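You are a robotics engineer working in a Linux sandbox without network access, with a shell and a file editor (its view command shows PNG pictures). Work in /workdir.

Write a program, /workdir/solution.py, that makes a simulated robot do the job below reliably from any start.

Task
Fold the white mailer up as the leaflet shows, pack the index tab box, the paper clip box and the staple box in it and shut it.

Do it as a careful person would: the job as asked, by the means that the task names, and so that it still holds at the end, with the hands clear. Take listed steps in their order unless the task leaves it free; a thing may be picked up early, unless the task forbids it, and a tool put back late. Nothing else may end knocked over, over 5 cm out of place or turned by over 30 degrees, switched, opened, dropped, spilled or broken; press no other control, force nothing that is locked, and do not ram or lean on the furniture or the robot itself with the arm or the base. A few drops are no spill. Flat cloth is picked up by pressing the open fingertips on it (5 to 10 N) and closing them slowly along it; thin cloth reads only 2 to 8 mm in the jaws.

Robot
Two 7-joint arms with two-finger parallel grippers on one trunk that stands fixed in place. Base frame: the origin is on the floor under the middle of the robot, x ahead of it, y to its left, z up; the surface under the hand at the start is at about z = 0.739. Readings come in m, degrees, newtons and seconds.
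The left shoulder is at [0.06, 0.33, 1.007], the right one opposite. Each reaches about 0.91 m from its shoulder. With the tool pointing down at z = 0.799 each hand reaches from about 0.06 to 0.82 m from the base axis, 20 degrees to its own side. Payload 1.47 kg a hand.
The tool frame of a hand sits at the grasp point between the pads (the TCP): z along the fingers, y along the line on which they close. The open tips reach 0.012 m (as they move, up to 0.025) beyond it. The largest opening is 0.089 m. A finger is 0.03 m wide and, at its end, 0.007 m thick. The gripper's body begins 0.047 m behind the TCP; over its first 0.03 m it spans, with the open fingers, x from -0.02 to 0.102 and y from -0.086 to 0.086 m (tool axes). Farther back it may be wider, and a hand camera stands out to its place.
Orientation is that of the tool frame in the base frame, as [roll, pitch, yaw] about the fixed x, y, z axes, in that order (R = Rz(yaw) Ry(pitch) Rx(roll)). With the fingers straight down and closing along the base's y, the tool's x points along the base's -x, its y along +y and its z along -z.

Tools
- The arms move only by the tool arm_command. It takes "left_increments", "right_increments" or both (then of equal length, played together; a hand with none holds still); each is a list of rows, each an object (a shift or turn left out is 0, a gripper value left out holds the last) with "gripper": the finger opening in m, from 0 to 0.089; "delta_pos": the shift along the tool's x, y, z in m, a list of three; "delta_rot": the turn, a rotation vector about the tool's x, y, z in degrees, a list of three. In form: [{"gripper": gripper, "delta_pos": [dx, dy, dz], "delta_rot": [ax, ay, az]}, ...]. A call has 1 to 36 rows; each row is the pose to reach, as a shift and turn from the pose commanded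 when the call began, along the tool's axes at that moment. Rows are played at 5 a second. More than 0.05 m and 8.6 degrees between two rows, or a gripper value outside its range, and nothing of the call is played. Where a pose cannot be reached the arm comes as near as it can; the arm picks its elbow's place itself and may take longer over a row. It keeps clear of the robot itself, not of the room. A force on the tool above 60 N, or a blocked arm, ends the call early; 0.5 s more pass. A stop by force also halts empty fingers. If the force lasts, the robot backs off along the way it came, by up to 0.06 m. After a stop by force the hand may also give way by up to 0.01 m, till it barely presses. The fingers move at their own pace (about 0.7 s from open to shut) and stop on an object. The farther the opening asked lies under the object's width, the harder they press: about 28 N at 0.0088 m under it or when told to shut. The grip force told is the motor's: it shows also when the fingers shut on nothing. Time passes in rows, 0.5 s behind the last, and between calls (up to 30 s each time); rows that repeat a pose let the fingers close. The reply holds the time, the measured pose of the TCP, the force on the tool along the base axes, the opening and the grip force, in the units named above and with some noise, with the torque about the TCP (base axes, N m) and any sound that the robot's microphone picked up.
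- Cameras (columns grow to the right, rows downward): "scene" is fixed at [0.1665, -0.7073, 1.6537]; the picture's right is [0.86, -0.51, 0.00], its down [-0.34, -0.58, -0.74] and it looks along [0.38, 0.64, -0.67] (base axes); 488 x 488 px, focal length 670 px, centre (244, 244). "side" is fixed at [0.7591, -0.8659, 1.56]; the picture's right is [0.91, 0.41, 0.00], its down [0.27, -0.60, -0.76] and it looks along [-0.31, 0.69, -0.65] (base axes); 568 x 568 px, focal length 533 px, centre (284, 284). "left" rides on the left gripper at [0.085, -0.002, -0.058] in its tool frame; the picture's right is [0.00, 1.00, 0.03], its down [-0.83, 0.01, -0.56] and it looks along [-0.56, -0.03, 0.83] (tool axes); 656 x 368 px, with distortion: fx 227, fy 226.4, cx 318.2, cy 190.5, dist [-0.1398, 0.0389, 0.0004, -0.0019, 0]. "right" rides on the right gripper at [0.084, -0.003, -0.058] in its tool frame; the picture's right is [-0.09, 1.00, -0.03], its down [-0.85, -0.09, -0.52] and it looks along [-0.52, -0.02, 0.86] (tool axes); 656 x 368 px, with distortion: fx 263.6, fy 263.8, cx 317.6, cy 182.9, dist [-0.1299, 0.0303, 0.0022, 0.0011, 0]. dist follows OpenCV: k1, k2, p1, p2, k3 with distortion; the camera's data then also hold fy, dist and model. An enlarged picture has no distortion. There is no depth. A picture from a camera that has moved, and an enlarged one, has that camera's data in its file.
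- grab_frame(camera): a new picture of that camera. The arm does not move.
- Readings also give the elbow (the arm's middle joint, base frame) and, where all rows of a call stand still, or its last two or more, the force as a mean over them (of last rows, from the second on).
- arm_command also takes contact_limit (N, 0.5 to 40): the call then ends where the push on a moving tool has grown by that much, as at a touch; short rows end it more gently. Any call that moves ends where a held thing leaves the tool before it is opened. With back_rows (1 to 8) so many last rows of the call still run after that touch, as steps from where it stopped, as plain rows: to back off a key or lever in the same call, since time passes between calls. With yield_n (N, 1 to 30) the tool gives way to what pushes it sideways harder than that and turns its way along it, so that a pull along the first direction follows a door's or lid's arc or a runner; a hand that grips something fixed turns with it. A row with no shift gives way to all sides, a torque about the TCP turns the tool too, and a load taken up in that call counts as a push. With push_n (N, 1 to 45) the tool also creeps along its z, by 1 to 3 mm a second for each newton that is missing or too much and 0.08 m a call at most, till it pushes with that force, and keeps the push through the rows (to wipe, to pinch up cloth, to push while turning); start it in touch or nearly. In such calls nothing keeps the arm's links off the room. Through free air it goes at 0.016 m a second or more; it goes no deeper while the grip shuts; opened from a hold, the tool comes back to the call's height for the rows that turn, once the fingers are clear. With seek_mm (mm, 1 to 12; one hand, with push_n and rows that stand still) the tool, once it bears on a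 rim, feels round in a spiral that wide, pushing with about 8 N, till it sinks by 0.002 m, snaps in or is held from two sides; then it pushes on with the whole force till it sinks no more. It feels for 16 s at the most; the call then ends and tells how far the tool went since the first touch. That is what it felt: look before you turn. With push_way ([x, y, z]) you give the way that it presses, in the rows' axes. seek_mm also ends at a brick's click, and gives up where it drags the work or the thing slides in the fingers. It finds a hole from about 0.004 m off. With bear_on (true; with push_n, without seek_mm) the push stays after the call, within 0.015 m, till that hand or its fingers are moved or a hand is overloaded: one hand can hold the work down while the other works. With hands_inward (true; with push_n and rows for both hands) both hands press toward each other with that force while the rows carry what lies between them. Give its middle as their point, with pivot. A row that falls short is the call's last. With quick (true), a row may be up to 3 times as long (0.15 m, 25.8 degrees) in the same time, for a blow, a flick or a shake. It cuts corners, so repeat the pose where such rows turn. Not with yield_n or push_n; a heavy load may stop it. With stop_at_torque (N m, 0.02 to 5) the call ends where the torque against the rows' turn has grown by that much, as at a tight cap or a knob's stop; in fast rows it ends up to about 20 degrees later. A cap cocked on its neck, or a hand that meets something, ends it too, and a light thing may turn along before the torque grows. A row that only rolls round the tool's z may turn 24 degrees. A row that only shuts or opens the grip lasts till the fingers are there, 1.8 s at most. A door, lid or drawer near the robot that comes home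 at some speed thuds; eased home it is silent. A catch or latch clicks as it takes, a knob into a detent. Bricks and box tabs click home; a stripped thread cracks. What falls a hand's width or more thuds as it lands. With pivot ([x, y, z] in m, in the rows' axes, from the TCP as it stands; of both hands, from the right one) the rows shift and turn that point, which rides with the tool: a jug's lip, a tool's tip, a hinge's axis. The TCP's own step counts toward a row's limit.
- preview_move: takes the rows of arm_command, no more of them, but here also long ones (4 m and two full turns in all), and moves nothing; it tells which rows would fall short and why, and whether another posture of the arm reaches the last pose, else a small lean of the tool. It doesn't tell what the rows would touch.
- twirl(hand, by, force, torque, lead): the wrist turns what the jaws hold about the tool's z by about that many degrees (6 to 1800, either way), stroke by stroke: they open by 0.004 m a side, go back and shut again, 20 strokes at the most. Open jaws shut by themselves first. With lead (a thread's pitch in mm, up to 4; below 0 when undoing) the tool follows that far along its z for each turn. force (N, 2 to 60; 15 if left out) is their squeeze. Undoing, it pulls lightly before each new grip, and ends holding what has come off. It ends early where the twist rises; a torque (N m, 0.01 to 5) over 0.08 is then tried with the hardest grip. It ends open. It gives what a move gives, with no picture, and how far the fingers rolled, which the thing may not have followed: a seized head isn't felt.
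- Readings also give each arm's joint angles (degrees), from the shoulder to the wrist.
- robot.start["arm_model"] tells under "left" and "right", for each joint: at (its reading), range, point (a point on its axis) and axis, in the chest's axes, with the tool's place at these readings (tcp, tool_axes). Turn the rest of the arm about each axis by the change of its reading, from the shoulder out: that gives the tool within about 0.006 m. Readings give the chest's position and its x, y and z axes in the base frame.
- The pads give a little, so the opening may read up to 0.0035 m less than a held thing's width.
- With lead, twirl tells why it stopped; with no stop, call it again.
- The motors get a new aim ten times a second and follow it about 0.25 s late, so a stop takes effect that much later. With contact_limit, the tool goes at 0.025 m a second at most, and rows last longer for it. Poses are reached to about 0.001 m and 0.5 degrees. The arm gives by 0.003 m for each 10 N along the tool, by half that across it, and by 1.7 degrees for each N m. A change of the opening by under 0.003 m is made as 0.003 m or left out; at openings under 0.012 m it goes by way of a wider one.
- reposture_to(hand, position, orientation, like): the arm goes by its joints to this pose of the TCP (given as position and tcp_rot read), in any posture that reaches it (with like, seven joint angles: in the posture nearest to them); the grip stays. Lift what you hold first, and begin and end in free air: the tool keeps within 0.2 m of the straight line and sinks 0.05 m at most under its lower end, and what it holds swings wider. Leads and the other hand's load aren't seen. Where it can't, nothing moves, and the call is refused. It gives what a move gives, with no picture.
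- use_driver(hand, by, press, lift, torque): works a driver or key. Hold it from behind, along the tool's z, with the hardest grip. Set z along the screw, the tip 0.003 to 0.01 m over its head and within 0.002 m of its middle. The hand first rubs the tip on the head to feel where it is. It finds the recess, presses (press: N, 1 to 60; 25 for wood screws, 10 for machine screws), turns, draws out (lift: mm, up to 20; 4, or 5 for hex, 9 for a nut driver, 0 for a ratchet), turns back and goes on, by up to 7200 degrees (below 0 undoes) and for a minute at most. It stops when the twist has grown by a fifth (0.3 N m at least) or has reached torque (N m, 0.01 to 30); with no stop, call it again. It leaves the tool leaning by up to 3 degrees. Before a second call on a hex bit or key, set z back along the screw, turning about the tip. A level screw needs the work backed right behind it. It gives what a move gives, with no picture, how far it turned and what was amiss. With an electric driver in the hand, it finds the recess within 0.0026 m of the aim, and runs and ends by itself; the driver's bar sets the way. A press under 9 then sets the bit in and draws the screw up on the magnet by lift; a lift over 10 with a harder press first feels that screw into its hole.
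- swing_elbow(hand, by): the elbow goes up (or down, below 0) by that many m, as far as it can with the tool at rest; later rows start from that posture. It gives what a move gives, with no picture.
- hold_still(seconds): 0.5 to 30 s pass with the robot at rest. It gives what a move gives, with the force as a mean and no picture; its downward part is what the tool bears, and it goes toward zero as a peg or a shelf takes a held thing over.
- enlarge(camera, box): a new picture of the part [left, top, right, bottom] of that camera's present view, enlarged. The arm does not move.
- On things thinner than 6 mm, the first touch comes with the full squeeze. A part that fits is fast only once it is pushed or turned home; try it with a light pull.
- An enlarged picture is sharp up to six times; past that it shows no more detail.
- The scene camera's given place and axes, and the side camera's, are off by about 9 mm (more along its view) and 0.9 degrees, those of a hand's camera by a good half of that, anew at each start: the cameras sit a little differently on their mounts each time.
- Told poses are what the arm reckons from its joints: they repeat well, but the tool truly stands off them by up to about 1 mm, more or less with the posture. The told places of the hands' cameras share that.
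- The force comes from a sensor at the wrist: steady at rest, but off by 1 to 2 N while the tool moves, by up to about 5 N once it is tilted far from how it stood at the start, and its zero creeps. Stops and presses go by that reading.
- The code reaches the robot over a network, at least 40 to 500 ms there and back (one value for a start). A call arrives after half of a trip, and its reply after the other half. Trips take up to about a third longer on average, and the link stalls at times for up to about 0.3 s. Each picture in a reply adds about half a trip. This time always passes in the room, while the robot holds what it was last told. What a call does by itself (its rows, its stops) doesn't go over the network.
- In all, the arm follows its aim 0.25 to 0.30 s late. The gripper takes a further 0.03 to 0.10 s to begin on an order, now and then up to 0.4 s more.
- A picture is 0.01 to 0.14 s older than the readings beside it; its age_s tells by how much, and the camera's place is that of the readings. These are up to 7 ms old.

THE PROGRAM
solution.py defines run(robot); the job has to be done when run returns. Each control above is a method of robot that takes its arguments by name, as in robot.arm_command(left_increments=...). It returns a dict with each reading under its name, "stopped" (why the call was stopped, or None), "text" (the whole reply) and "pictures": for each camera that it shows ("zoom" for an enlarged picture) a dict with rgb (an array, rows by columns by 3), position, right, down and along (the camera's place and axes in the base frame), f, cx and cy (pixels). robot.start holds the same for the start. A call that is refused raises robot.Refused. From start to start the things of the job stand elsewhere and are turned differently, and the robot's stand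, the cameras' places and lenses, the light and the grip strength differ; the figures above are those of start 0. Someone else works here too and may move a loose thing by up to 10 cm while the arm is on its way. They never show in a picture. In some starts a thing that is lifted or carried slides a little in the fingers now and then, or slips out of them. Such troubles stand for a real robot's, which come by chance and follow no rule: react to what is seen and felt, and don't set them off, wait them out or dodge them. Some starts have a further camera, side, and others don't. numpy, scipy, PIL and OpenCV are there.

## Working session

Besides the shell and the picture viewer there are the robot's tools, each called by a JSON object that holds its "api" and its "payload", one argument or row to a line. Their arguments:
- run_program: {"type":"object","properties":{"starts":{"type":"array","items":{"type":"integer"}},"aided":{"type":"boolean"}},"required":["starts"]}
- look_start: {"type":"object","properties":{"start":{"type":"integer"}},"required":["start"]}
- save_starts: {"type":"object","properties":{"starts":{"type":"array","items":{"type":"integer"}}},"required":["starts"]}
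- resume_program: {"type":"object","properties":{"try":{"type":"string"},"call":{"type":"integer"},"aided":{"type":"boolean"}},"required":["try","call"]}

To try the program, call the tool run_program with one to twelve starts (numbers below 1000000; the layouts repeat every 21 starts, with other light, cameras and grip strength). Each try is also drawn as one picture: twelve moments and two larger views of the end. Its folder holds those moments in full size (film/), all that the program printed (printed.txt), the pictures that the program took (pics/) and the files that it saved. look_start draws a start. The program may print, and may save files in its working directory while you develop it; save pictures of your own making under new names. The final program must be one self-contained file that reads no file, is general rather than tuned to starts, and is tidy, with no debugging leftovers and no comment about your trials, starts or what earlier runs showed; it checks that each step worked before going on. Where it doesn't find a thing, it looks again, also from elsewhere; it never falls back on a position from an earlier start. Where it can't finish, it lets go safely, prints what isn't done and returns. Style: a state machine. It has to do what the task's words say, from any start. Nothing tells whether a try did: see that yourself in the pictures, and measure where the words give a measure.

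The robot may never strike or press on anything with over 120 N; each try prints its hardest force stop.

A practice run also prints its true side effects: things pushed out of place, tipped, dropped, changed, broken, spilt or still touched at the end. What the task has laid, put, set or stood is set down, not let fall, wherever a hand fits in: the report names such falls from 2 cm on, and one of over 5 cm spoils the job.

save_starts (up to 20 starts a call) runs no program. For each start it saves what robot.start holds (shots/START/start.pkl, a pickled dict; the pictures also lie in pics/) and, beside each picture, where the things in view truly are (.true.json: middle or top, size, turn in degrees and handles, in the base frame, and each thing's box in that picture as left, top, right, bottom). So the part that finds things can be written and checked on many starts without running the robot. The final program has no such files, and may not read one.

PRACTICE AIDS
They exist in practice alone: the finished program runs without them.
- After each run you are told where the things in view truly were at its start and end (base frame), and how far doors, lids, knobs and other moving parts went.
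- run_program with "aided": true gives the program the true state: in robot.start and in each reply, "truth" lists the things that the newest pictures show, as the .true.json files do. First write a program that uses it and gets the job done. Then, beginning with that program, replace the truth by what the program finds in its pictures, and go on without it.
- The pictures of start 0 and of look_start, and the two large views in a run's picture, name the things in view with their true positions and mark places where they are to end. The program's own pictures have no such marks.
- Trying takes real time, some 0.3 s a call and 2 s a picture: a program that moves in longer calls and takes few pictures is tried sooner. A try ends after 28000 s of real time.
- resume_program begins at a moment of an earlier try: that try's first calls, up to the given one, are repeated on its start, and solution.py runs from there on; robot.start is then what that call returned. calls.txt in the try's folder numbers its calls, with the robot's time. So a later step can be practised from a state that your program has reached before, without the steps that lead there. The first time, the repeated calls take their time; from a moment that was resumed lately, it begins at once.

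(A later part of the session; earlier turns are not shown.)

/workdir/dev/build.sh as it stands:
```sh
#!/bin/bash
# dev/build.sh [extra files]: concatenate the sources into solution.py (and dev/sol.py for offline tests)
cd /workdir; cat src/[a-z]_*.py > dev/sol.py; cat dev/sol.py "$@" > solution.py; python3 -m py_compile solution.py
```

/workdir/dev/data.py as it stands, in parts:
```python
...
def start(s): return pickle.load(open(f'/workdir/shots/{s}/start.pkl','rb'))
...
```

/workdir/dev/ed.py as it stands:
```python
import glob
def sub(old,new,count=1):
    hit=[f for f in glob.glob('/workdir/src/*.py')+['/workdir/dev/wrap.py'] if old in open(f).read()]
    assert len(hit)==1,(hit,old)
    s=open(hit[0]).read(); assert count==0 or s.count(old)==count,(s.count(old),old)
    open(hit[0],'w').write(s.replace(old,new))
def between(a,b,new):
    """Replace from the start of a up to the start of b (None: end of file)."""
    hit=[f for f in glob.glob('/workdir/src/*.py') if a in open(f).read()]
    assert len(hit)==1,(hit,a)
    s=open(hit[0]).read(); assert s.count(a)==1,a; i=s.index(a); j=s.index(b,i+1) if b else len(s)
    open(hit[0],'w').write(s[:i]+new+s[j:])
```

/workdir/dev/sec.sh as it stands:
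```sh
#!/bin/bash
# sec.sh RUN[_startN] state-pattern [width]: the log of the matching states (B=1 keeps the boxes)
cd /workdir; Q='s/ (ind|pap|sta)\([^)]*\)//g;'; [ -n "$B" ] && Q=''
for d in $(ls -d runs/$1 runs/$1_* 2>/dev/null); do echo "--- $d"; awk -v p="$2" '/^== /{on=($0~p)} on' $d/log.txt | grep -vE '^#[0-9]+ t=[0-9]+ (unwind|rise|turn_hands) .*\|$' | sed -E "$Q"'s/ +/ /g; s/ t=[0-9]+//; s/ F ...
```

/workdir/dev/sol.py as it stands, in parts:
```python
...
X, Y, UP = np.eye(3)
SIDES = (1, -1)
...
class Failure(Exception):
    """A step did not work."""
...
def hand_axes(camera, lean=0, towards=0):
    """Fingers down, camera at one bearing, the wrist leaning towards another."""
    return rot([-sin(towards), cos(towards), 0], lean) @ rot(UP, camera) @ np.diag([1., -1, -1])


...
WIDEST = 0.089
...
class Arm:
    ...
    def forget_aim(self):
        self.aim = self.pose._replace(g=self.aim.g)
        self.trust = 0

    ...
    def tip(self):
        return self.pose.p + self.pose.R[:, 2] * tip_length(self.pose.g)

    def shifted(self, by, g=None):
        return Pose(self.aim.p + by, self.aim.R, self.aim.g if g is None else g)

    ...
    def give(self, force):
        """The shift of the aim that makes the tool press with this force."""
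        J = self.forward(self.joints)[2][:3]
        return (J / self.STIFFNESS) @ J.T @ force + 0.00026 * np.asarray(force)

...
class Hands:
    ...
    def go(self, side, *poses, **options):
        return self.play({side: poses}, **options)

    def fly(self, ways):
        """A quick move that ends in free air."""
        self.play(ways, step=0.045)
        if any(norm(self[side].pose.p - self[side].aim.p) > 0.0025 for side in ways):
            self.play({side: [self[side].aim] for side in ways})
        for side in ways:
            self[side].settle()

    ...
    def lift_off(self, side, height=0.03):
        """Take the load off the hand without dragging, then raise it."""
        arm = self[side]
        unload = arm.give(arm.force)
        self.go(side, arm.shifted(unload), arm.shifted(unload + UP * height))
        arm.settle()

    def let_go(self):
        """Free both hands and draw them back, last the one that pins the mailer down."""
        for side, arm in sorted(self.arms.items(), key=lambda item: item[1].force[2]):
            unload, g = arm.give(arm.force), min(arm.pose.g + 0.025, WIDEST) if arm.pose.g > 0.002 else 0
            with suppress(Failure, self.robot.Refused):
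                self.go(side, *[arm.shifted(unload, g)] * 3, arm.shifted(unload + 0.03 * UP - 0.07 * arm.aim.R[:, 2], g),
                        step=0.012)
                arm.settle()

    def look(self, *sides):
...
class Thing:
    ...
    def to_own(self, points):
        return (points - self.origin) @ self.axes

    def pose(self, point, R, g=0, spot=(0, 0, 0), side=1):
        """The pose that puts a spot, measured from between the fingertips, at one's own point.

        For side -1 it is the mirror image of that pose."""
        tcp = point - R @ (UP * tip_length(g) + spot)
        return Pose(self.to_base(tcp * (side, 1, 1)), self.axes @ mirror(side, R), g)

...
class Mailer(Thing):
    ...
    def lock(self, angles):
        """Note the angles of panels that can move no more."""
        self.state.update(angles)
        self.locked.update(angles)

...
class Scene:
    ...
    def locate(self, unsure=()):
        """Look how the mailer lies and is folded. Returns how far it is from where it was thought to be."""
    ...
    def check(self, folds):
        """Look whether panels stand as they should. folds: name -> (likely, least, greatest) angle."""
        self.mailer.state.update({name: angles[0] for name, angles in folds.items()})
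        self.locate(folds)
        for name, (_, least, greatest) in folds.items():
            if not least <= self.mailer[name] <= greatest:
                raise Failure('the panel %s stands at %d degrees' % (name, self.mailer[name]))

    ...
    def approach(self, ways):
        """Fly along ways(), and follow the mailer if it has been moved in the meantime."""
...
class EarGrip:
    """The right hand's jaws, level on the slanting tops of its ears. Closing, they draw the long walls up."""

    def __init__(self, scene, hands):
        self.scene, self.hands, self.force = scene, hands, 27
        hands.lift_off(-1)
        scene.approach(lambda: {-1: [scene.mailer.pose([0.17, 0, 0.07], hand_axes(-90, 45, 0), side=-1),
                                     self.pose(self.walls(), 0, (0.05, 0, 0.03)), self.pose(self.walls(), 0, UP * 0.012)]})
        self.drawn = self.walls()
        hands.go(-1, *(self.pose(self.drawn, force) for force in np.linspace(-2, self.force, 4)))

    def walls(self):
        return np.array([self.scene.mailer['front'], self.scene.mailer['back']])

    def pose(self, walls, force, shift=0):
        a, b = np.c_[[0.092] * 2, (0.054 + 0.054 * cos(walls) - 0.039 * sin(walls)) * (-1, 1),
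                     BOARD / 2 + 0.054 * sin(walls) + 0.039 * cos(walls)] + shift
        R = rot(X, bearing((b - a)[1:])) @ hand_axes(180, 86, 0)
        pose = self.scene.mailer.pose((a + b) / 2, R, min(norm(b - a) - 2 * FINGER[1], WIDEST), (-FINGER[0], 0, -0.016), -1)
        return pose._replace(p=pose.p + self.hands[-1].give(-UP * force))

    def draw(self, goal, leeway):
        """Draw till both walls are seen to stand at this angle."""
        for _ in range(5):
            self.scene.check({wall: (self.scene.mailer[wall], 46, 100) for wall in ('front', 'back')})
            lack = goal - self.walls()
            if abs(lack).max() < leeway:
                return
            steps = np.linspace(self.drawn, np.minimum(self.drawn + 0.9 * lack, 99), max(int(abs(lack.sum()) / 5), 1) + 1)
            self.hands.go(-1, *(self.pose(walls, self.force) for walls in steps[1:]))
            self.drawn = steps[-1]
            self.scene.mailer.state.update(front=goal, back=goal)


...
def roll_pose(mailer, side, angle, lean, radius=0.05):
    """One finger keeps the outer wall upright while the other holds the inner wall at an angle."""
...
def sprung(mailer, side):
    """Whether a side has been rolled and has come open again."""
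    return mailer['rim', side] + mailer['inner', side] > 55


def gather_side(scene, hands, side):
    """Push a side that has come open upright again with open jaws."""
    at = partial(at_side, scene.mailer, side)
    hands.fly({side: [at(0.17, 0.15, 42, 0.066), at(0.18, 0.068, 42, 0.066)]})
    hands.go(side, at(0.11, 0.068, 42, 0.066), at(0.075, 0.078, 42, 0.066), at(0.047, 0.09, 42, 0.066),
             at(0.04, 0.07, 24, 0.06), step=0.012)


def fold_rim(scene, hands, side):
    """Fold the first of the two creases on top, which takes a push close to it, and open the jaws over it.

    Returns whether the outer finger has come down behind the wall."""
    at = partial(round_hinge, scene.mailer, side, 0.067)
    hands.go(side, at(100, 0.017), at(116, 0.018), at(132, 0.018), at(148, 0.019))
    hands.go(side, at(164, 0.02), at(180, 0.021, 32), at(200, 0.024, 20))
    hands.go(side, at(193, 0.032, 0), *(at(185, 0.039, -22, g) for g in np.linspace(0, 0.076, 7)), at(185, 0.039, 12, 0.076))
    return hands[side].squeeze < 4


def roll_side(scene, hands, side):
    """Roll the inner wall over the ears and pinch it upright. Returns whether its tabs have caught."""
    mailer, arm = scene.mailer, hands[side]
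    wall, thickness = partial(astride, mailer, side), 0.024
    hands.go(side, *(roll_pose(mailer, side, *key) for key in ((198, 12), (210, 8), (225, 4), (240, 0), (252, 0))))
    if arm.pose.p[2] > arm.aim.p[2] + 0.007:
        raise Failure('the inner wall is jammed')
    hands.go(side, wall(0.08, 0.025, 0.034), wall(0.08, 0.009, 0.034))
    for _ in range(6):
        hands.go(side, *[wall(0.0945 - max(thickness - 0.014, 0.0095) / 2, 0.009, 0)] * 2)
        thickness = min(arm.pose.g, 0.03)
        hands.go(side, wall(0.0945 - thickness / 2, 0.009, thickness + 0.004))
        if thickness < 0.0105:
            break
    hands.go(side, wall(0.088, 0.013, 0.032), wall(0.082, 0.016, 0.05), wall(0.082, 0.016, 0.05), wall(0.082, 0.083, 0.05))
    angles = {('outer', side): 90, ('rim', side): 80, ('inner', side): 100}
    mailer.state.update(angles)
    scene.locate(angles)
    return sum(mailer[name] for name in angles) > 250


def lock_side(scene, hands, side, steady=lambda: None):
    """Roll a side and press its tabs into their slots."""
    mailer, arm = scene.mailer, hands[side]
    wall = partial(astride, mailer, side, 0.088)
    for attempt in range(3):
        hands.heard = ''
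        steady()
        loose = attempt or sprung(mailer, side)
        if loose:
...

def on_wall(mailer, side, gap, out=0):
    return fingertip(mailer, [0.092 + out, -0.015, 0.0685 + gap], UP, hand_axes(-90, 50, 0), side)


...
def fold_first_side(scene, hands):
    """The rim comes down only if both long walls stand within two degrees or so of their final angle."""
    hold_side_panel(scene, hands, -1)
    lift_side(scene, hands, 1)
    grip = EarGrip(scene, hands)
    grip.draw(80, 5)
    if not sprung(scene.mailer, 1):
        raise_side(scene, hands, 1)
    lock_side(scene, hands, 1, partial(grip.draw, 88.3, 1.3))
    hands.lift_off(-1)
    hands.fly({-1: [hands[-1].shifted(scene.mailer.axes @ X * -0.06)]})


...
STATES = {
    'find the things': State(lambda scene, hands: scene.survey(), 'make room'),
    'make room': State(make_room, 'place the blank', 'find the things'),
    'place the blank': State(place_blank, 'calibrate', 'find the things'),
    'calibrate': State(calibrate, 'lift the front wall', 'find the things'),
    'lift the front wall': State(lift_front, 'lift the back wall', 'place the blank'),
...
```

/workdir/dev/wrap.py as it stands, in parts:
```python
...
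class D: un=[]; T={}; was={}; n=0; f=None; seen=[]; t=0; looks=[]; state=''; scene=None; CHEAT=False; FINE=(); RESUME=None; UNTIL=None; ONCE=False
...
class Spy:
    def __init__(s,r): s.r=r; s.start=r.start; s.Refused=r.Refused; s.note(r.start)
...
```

```bash
cd /workdir && cat > /tmp/e.py <<'EOF'
from ed import *
between("    def __init__(self, scene, hands):\n        self.scene, self.hands, self.force", "    def walls(self):", '''    def __init__(self, scene, hands):
        self.scene, self.hands, self.force = scene, hands, 27
        self.drawn = None

    def take(self):
        self.hands.lift_off(-1)
        self.scene.approach(lambda: {-1: [
            self.scene.mailer.pose([0.17, 0, 0.07], hand_axes(-90, 45, 0), side=-1),
            self.pose(self.walls(), 0, (0.05, 0, 0.03)), self.pose(self.walls(), 0, UP * 0.012)]})
        self.drawn = self.walls()
        self.hands.go(-1, *(self.pose(self.drawn, force) for force in np.linspace(-2, self.force, 4)))

    def release(self):
        if self.drawn is not None:
            self.drawn = None
            self.hands.lift_off(-1)
            self.hands.fly({-1: [self.hands[-1].shifted(self.scene.mailer.axes @ X * -0.06)]})

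''')
sub('''        for _ in range(5):
            self.scene.check({wall''','''        if self.drawn is None:
            self.take()
        for _ in range(5):
            self.scene.check({wall''')
sub("0.9 * lack","0.68 * lack")
between("def gather_side(", "def on_wall(", '''def fold_rim(scene, hands, side):
    """Fold the first of the two creases on top, which takes a push close to it, and let the side spring back."""
    at = partial(round_hinge, scene.mailer, side, 0.067)
    hands.go(side, at(100, 0.017), at(116, 0.018), at(132, 0.018), at(148, 0.019))
    hands.go(side, at(164, 0.02), at(180, 0.021, 32), at(200, 0.024, 20))
    hands.go(side, at(170, 0.021, 32), at(110, 0.014), at(15, 0.035), at(-3, 0.087, 35), step=0.014)


def roll_side(scene, hands, side):
    """Push a side upright with open jaws and roll its inner wall over the ears. Returns whether that is down."""
    mailer, arm = scene.mailer, hands[side]
    at = partial(at_side, mailer, side, lean=35, g=0.055)
    hands.fly({side: [at(0.17, max(mailer.to_own(arm.tip())[2], 0.062)), at(0.18, 0.062), at(0.18, 0.062)]})
    hands.go(side, at(0.115, 0.064), at(0.085, 0.072), at(0.05, 0.076), at(0.043, 0.066, lean=22),
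             roll_pose(mailer, side, 198, 12), step=0.012)
    for keys in ((210, 8), (225, 4)), ((240, 0), (252, 0)):
        hands.go(side, *(roll_pose(mailer, side, *key) for key in keys))
        if arm.pose.g > arm.aim.g + 0.01 or arm.pose.p[2] > arm.aim.p[2] + 0.007:
            hands.go(side, at(0.04, 0.07, lean=12, g=0.075), at(0.05, 0.1, lean=12, g=WIDEST))
            return False
    return True


def pinch_side(scene, hands, side):
    """Pinch the inner wall upright. Returns whether its tabs have caught."""
    mailer, arm = scene.mailer, hands[side]
    wall, thickness = partial(astride, mailer, side), 0.024
    hands.go(side, wall(0.08, 0.025, 0.034), wall(0.08, 0.009, 0.034))
    for _ in range(6):
        hands.go(side, *[wall(0.0945 - max(thickness - 0.014, 0.0095) / 2, 0.009, 0)] * 2)
        thickness = min(arm.pose.g, 0.03)
        hands.go(side, wall(0.0945 - thickness / 2, 0.009, thickness + 0.004))
        if thickness < 0.0105:
            break
    hands.go(side, wall(0.088, 0.013, 0.032), wall(0.082, 0.016, 0.05), wall(0.082, 0.016, 0.05), wall(0.082, 0.083, 0.05))
    angles = {('outer', side): 90, ('rim', side): 80, ('inner', side): 100}
    mailer.state.update(angles)
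    scene.locate(angles)
    return sum(mailer[name] for name in angles) > 250 or 'click' in hands.heard


def lock_side(scene, hands, side, grip=None):
    """Roll a side and press its tabs into their slots."""
    mailer, arm = scene.mailer, hands[side]
    wall = partial(astride, mailer, side, 0.088)

    def press():
        hands.go(side, wall(0.072, 0)._replace(p=wall(0.072, 0).p + arm.give(-UP * 42)), step=0.003)
        hands.go(side, wall(0.07, 0))

    for attempt in range(3):
        hands.heard = ''
        if grip:
            grip.draw(88, 1.3)
        if not attempt and not sprung(mailer, side):
            fold_rim(scene, hands, side)
        if roll_side(scene, hands, side) and pinch_side(scene, hands, side):
            hands.go(side, *[wall(0.083, 0)] * 3, wall(0.072, 0))
            press()
            if grip and 'click' not in hands.heard:     # the rim may rest on long walls that are drawn too far
                grip.release()
                press()
            hands.go(side, wall(0.086, 0))
            if 'click' in hands.heard:
                return mailer.lock({'front': 89, 'back': 89, ('front ear', side): 90, ('back ear', side): 90,
                                    ('outer', side): 90, ('rim', side): 94, ('inner', side): 86})
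        hands.fly({side: [wall(0.14, arm.aim.g)]})
        scene.check({('outer', side): (52, 10, 100), ('rim', side): (46, -30, 130), ('inner', side): (56, 10, 130)})
    raise Failure('the tabs did not click home')


''')
sub('''    grip.draw(80, 5)
''','''    grip.draw(81, 4)
''')
sub('''    lock_side(scene, hands, 1, partial(grip.draw, 88.3, 1.3))
    hands.lift_off(-1)
    hands.fly({-1: [hands[-1].shifted(scene.mailer.axes @ X * -0.06)]})
''','''    lock_side(scene, hands, 1, grip)
    grip.release()
''')
sub('''                self.go(side, *[arm.shifted(unload, g)] * 3, arm.shifted(unload + 0.03 * UP - 0.07 * arm.aim.R[:, 2], g),
                        step=0.012)''','''                self.go(side, *[arm.shifted(unload)] * 3, *[arm.shifted(unload, g)] * 3,
                        arm.shifted(unload + 0.03 * UP - 0.07 * arm.aim.R[:, 2], g), step=0.012)''')
EOF
dev/py /tmp/e.py; cat > /tmp/exp.py <<'EOF'
def _exp(scene,hands):
    mailer=scene.mailer; side=1; arm=hands[1]
    for s in SIDES:
        a=hands[s]; a.forget_aim(); a.bearing_on=False; a.aim=a.aim._replace(g=0 if s>0 else a.pose.g,p=a.aim.p-a.give(a.force))
    mailer.state.update({'front':88,'back':88,('outer',1):87,('rim',1):5,('inner',1):25})
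    grip=EarGrip(scene,hands); grip.drawn=np.array([81.,81])
    if D.which=='82':
        grip.draw=lambda *a: None
        lock_side(scene,hands,1,grip); grip.release()
    else:
        wall = partial(astride, mailer, side, 0.088)
        hands.go(1,wall(0.07,0)); grip.release(); hands.look(1,-1)
        for f in (10,20,30,42):
            hands.go(side, wall(0.072, 0)._replace(p=wall(0.072, 0).p + arm.give(-UP * f)), step=0.003); hands.look(1,-1)
        hands.go(1,wall(0.07,0)); raise KeyboardInterrupt
STATES['lock the first side']=STATES['lock the first side']._replace(action=_exp)
D.UNTIL='place the tray'; D.ONCE=True
_r2=run
def run(robot):
    D.which='76' if robot.start['left_ft_force'][2]>15 else '82'
    D.RESUME=('096_start'+D.which,'lock the first side'); _r2(robot)
EOF
dev/build.sh dev/wrap.py /tmp/exp.py
```

```text
(no output)
```

{"api": "resume_program", "payload": {
  "try": "096_start82",
  "call": 306,
  "aided": true
}}

```text
start 82: the program ran to its end; ended at 535 s after 69 calls; force stops 0; side effects: none; picture: runs/097_start82/film.png
truly, at the start (base frame, m): white mailer middle [0.518, -0.089, 0.75], turned -105.0 degrees; index tab box middle [0.602, -0.426, 0.757], turned -107.0 degrees; white mailer inside top [0.522, -0.09, 0.752], turned -105.0 degrees; paper clip box middle [0.849, -0.23, 0.757], turned 19.0 degrees; staple box middle [0.559, 0.209, 0.757], turned 7.0 degrees; white mailer left front ear middle [0.466, 0.043, 0.75], turned to -0.0 degrees (shut 90.0, open 0.0); white mailer left outer wall middle [0.551, 0.033, 0.75], turned to -0.0 degrees (shut 90.0, open 0.0); white mailer left wall top middle [0.56, 0.067, 0.75], turned to 0.0 degrees (shut 90.0, open 0.0); white mailer front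 wall middle [0.435, -0.066, 0.75], turned to 0.0 degrees (shut 90.0, open 0.0); white mailer left inner wall middle [0.57, 0.101, 0.75], turned to 0.0 degrees (shut 90.0, open 0.0); white mailer left back ear middle [0.63, -0.001, 0.75], turned to 0.0 degrees (shut 90.0, open 0.0); white mailer right inner wall middle [0.466, -0.279, 0.75], turned to 0.0 degrees (shut 90.0, open 0.0); white mailer right wall top middle [0.475, -0.245, 0.75], turned to 0.0 degrees (shut 90.0, open 0.0); white mailer right outer wall middle [0.485, -0.21, 0.75], turned to -0.0 degrees (shut 90.0, open 0.0); white mailer back wall middle [0.602, -0.111, 0.75], turned to -0.0 degrees (shut 90.0, open 0.0); white mailer right front ear middle [0.406, -0.176, 0.75], turned to -0.0 degrees (shut 90.0, open 0.0)
truly, at the end (base frame, m): white mailer middle [0.536, -0.006, 0.75], turned 89.0 degrees; index tab box middle [0.602, -0.426, 0.757], turned -107.0 degrees; white mailer inside top [0.532, -0.005, 0.752], turned 89.0 degrees; paper clip box middle [0.659, -0.57, 0.757], turned -10.0 degrees; staple box middle [0.599, 0.299, 0.757], turned 18.0 degrees; white mailer left wall top middle [0.534, -0.096, 0.815], turned to 93.8 degrees (shut 90.0, open 0.0); white mailer right wall top middle [0.538, 0.085, 0.815], turned to 93.8 degrees (shut 90.0, open 0.0); white mailer right lid wing middle [0.491, 0.102, 0.867], turned to 0.2 degrees (shut 90.0, open 0.0); white mailer left lid wing middle [0.486, -0.11, 0.867], turned to 0.3 degrees (shut 90.0, open 0.0); white mailer left inner wall middle [0.534, -0.092, 0.783], turned to 85.6 degrees (shut 90.0, open 0.0); white mailer left outer wall middle [0.534, -0.099, 0.783], turned to 89.6 degrees (shut 90.0, open 0.0); white mailer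 left front ear middle [0.565, -0.096, 0.782], turned to 89.5 degrees (shut 90.0, open 0.0); white mailer right outer wall middle [0.538, 0.088, 0.783], turned to 89.6 degrees (shut 90.0, open 0.0); white mailer right inner wall middle [0.538, 0.081, 0.783], turned to 85.6 degrees (shut 90.0, open 0.0); white mailer right front ear middle [0.569, 0.084, 0.782], turned to 89.5 degrees (shut 90.0, open 0.0); white mailer left back ear middle [0.504, -0.095, 0.782], turned to 89.5 degrees (shut 90.0, open 0.0)
truly, parts that move: white mailer left front ear turns from 90 (shut) to 0 (open) degrees: -0 at the start, -7.2 to 172 on the way, 89.5 at the end; white mailer left outer wall turns from 90 (shut) to 0 (open) degrees: -0 at the start, -0.1 to 90.5 on the way, 89.6 at the end; white mailer left wall top turns from 90 (shut) to 0 (open) degrees: 0 at the start, 0 to 99 on the way, 93.8 at the end; white mailer front wall turns from 90 (shut) to 0 (open) degrees: 0 at the start, 0 to 141.8 on the way, 87.8 at the end; white mailer left inner wall turns from 90 (shut) to 0 (open) degrees: 0 at the start, 0 to 108.6 on the way, 85.6 at the end; white mailer left back ear turns from 90 (shut) to 0 (open) degrees: 0 at the start, -7.4 to 172 on the way, 89.5 at the end; white mailer right inner wall turns from 90 (shut) to 0 (open) degrees: 0 at the start, 0 to 110.4 on the way, 85.6 at the end; white mailer right wall top turns from 90 (shut) to 0 (open) degrees: 0 at the start, 0 to 98.8 on the way, 93.8 at the end
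```

{"api": "resume_program", "payload": {
  "try": "096_start76",
  "call": 296,
  "aided": true
}}

```text
start 76: the program ran to its end; ended at 511 s after 18 calls; force stops 0; side effects: starter box right roll is still touched; picture: runs/098_start76/film.png
truly, at the start (base frame, m): white mailer middle [0.62, -0.024, 0.74], turned 144.0 degrees; index tab box middle [0.562, 0.354, 0.746], turned -103.0 degrees; white mailer inside top [0.618, -0.028, 0.742], turned 144.0 degrees; paper clip box middle [0.707, -0.211, 0.747], turned -171.0 degrees; staple box middle [0.611, -0.335, 0.747], turned -94.0 degrees; white mailer tuck flap middle [0.473, -0.23, 0.74], turned to -0.0 degrees (shut 90.0, open 0.0); white mailer left lid wing middle [0.607, -0.225, 0.74], turned to 0.0 degrees (shut 90.0, open 0.0); white mailer lid middle [0.52, -0.164, 0.74], turned to -0.0 degrees (shut 90.0, open 0.0); white mailer left back ear middle [0.663, -0.16, 0.74], turned to 0.0 degrees (shut 90.0, open 0.0); white mailer back wall middle [0.57, -0.095, 0.74], turned to -0.0 degrees (shut 90.0, open 0.0); white mailer right lid wing middle [0.434, -0.102, 0.74], turned to 0.0 degrees (shut 90.0, open 0.0); white mailer right inner wall middle [0.46, 0.09, 0.74], turned to 0.0 degrees (shut 90.0, open 0.0); white mailer right wall top middle [0.489, 0.07, 0.74], turned to 0.0 degrees (shut 90.0, open 0.0); white mailer right back ear middle [0.478, -0.027, 0.74], turned to 0.0 degrees (shut 90.0, open 0.0); white mailer right outer wall middle [0.518, 0.049, 0.74], turned to -0.0 degrees (shut 90.0, open 0.0); white mailer right front ear middle [0.577, 0.111, 0.74], turned to -0.0 degrees (shut 90.0, open 0.0)
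truly, at the end (base frame, m): white mailer middle [0.53, -0.009, 0.74], turned 90.0 degrees; index tab box middle [0.562, 0.354, 0.746], turned -103.0 degrees; white mailer inside top [0.526, -0.009, 0.742], turned 90.0 degrees; paper clip box middle [0.701, -0.44, 0.747], turned 168.0 degrees; staple box middle [0.561, -0.429, 0.747], turned -105.0 degrees; white mailer right wall top middle [0.53, 0.082, 0.807], turned to 70.4 degrees (shut 90.0, open 0.0); white mailer right inner wall middle [0.53, 0.076, 0.776], turned to 105.6 degrees (shut 90.0, open 0.0); white mailer right outer wall middle [0.53, 0.085, 0.773], turned to 89.6 degrees (shut 90.0, open 0.0); white mailer right front ear middle [0.56, 0.082, 0.772], turned to 89.5 degrees (shut 90.0, open 0.0); white mailer right back ear middle [0.497, 0.081, 0.773], turned to 89.5 degrees (shut 90.0, open 0.0); white mailer right lid wing middle [0.472, 0.097, 0.858], turned to 1.4 degrees (shut 90.0, open 0.0); white mailer left lid wing middle [0.473, -0.115, 0.858], turned to 0.2 degrees (shut 90.0, open 0.0); white mailer left wall top middle [0.532, -0.171, 0.741], turned to 0.0 degrees (shut 90.0, open 0.0); white mailer left back ear middle [0.498, -0.103, 0.773], turned to 80.3 degrees (shut 90.0, open 0.0); white mailer left front ear middle [0.562, -0.101, 0.772], turned to 82.5 degrees (shut 90.0, open 0.0); white mailer left outer wall middle [0.531, -0.135, 0.741], turned to 0.1 degrees (shut 90.0, open 0.0)
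truly, parts that move: white mailer tuck flap turns from 90 (shut) to 0 (open) degrees: -0 at the start, -0 to -0 on the way, 0 at the end; white mailer left lid wing turns from 90 (shut) to 0 (open) degrees: 0 at the start, 0 to 3.3 on the way, 0.2 at the end; white mailer lid turns from 90 (shut) to 0 (open) degrees: -0 at the start, -0 to 18.9 on the way, 5.4 at the end; white mailer left back ear turns from 90 (shut) to 0 (open) degrees: 0 at the start, -11 to 170.9 on the way, 80.3 at the end; white mailer back wall turns from 90 (shut) to 0 (open) degrees: -0 at the start, -0 to 143.1 on the way, 84.7 at the end; white mailer right lid wing turns from 90 (shut) to 0 (open) degrees: 0 at the start, 0 to 1.5 on the way, 1.4 at the end; white mailer right inner wall turns from 90 (shut) to 0 (open) degrees: 0 at the start, 0 to 110.5 on the way, 105.6 at the end; white mailer right wall top turns from 90 (shut) to 0 (open) degrees: 0 at the start, 0 to 98.5 on the way, 70.4 at the end
```

```bash
cd /workdir && dev/sec.sh 097 . | grep -vE 'feel_desk|pry|look'; dev/sec.sh 098 .
```

```text
--- runs/097_start82
== lock the first side call 269
#270 fold_rim L(81.7 -16.7 79.5) F(6 -0 6) | x=536 y=-10 yaw=89 i+=34 r+=26 be-=86 fe-=86 o+=90 fe+=90 be+=90
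#271 fold_rim L(70.0 -15.7 62.8) F(1 1 7) | i+=25 r+=98
#272 fold_rim L(180.9 -13.8 62.2) | i+=20 r+=54 o+=52
#273 roll_side L(204.3 -14.2 45.8) o55.2 | back=89 front=89
#274 roll_side L(66.5 -14.3 50.3) F(2 -0 2) o55.2 | i+=27 r+=80 be-=84 o+=90
#275 roll_side L(71.0 -13.2 32.9) F(1 0 3) o43.6/1 | i+=35 r+=99
#276 roll_side L(81.5 -13.9 22.3) F(1 0 2) o25.6/3 | i+=63
#277 pinch_side L(78.6 -11.6 9.1) o33.6/1 | i+=60
#278 pinch_side L(89.0 -11.9 9.1) F(1 1 2) o9.6/27 | i+=110 r+=70 front=91
#279 pinch_side L(89.0 -11.6 8.9) o13.2 | i+=100 r+=79
#280 pinch_side L(80.9 -11.7 83.3) o50.4
#283 lock_side L(87.2 -11.5 72.7)
#284 press L(86.9 -11.8 67.5) F(0 3 30) heard: click, click | i+=86 r+=95
#285 press L(86.9 -12.1 69.8)
#286 lock_side L(87.2 -11.2 86.0)
#287 lift_off R(-75.6 1.8 97.5) F(0 -2 -1) o36.8 | x=534 y=-8 lid=8
#288 release R(-135.7 2.1 98.1) F(0 -2 -1) o36.8
== lock the other side call 288
#289 approach L(92.4 -15.6 85.7) F(1 0 2)
#292 hold_wall L(87.8 -14.8 74.8)
#293 hold_wall L(88.5 -14.3 69.1) F(-1 0 30)
#294 spread_ears R(-115.4 -0.6 27.7) F(0 -2 -1) o10.0
#295 spread_ears R(-150.2 1.2 69.9) o20.4 | fe-=92
#296 approach R(-209.7 -24.3 22.0) o60.4 | front=88
 check i-=18/17
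#315 raise_side R(-271.0 -14.6 31.2) F(-0 -2 -2)
#316 raise_side R(-95.0 -13.9 91.3) F(-1 -2 -0) | x=536 o-=86 r-=5 i-=25
 check o-=84/86
#319 fold_rim R(-79.9 -15.1 78.9) F(-5 -0 3) | o-=90 r-=36 i-=33
#320 fold_rim R(-70.8 -14.9 63.3) F(-3 0 6) | r-=94 i-=27
#321 fold_rim R(-180.6 -13.9 62.9) F(-0 -2 -2) | o-=49 r-=46 i-=18
#322 roll_side R(-203.0 -13.5 45.9) F(-0 -2 -1) o55.2
#323 roll_side R(-67.6 -13.7 50.5) F(-3 -0 1) o56.0/2 | o-=90 r-=79 i-=27
#324 roll_side R(-72.6 -15.0 34.2) F(-2 -1 -1) o44.8/2 stopped in row 2 (right hand): the held thing left the tool | r-=98 i-=32
#325 roll_side L(87.6 -14.5 68.8) F(3 -2 31)
#326 roll_side R(-72.9 -14.6 34.0) F(-2 -1 2) o44.4/1
#327 roll_side R(-82.4 -15.1 23.1) F(-1 -2 3) o25.6/2 | be-=93 i-=60
#328 pinch_side R(-79.6 -11.4 9.3) o34.4/1 | be-=89 fe-=89
#329 pinch_side R(-92.0 -12.2 9.5) F(-3 0 2) o9.2/27 | r-=72 i-=109
#330 pinch_side R(-90.0 -12.0 8.6) o13.2 heard: click, click | r-=80 i-=99
#331 pinch_side R(-82.4 -12.1 82.9) o50.4
#334 lock_side R(-88.5 -12.3 72.4) | y=-5
#335 press R(-88.0 -11.3 67.6) F(0 -0 28) | r-=95 i-=86
#336 press R(-88.7 -11.5 69.9)
#337 lock_side R(-88.1 -12.0 85.8)
#338 lift_off L(87.0 -12.3 97.8)
== place the tray call 338
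== time 535 real 152 cpu 9
--- runs/098_start76
== lock the first side call 245
#246 _exp L(87.6 -13.0 71.0) F(-1 -3 8) | x=531 y=-9 yaw=90 r+=70 be-=79 fe-=82 i+=106 o+=90 fe+=90 be+=90
#247 lift_off R(-77.5 2.2 99.7) o41.9 | front=90
#248 release R(-137.2 2.2 99.6) F(1 0 2) o41.9
#251 _exp L(87.8 -12.9 70.8) F(-2 -1 14)
#254 _exp L(87.8 -12.7 70.6) F(-2 -3 20)
#257 _exp L(87.9 -12.6 70.4) F(-1 -1 29)
#260 _exp L(87.9 -12.7 69.9) F(-0 -0 40)
#263 _exp L(88.2 -12.3 71.0) F(-1 -1 10)
== time 511 real 30 cpu 1
```

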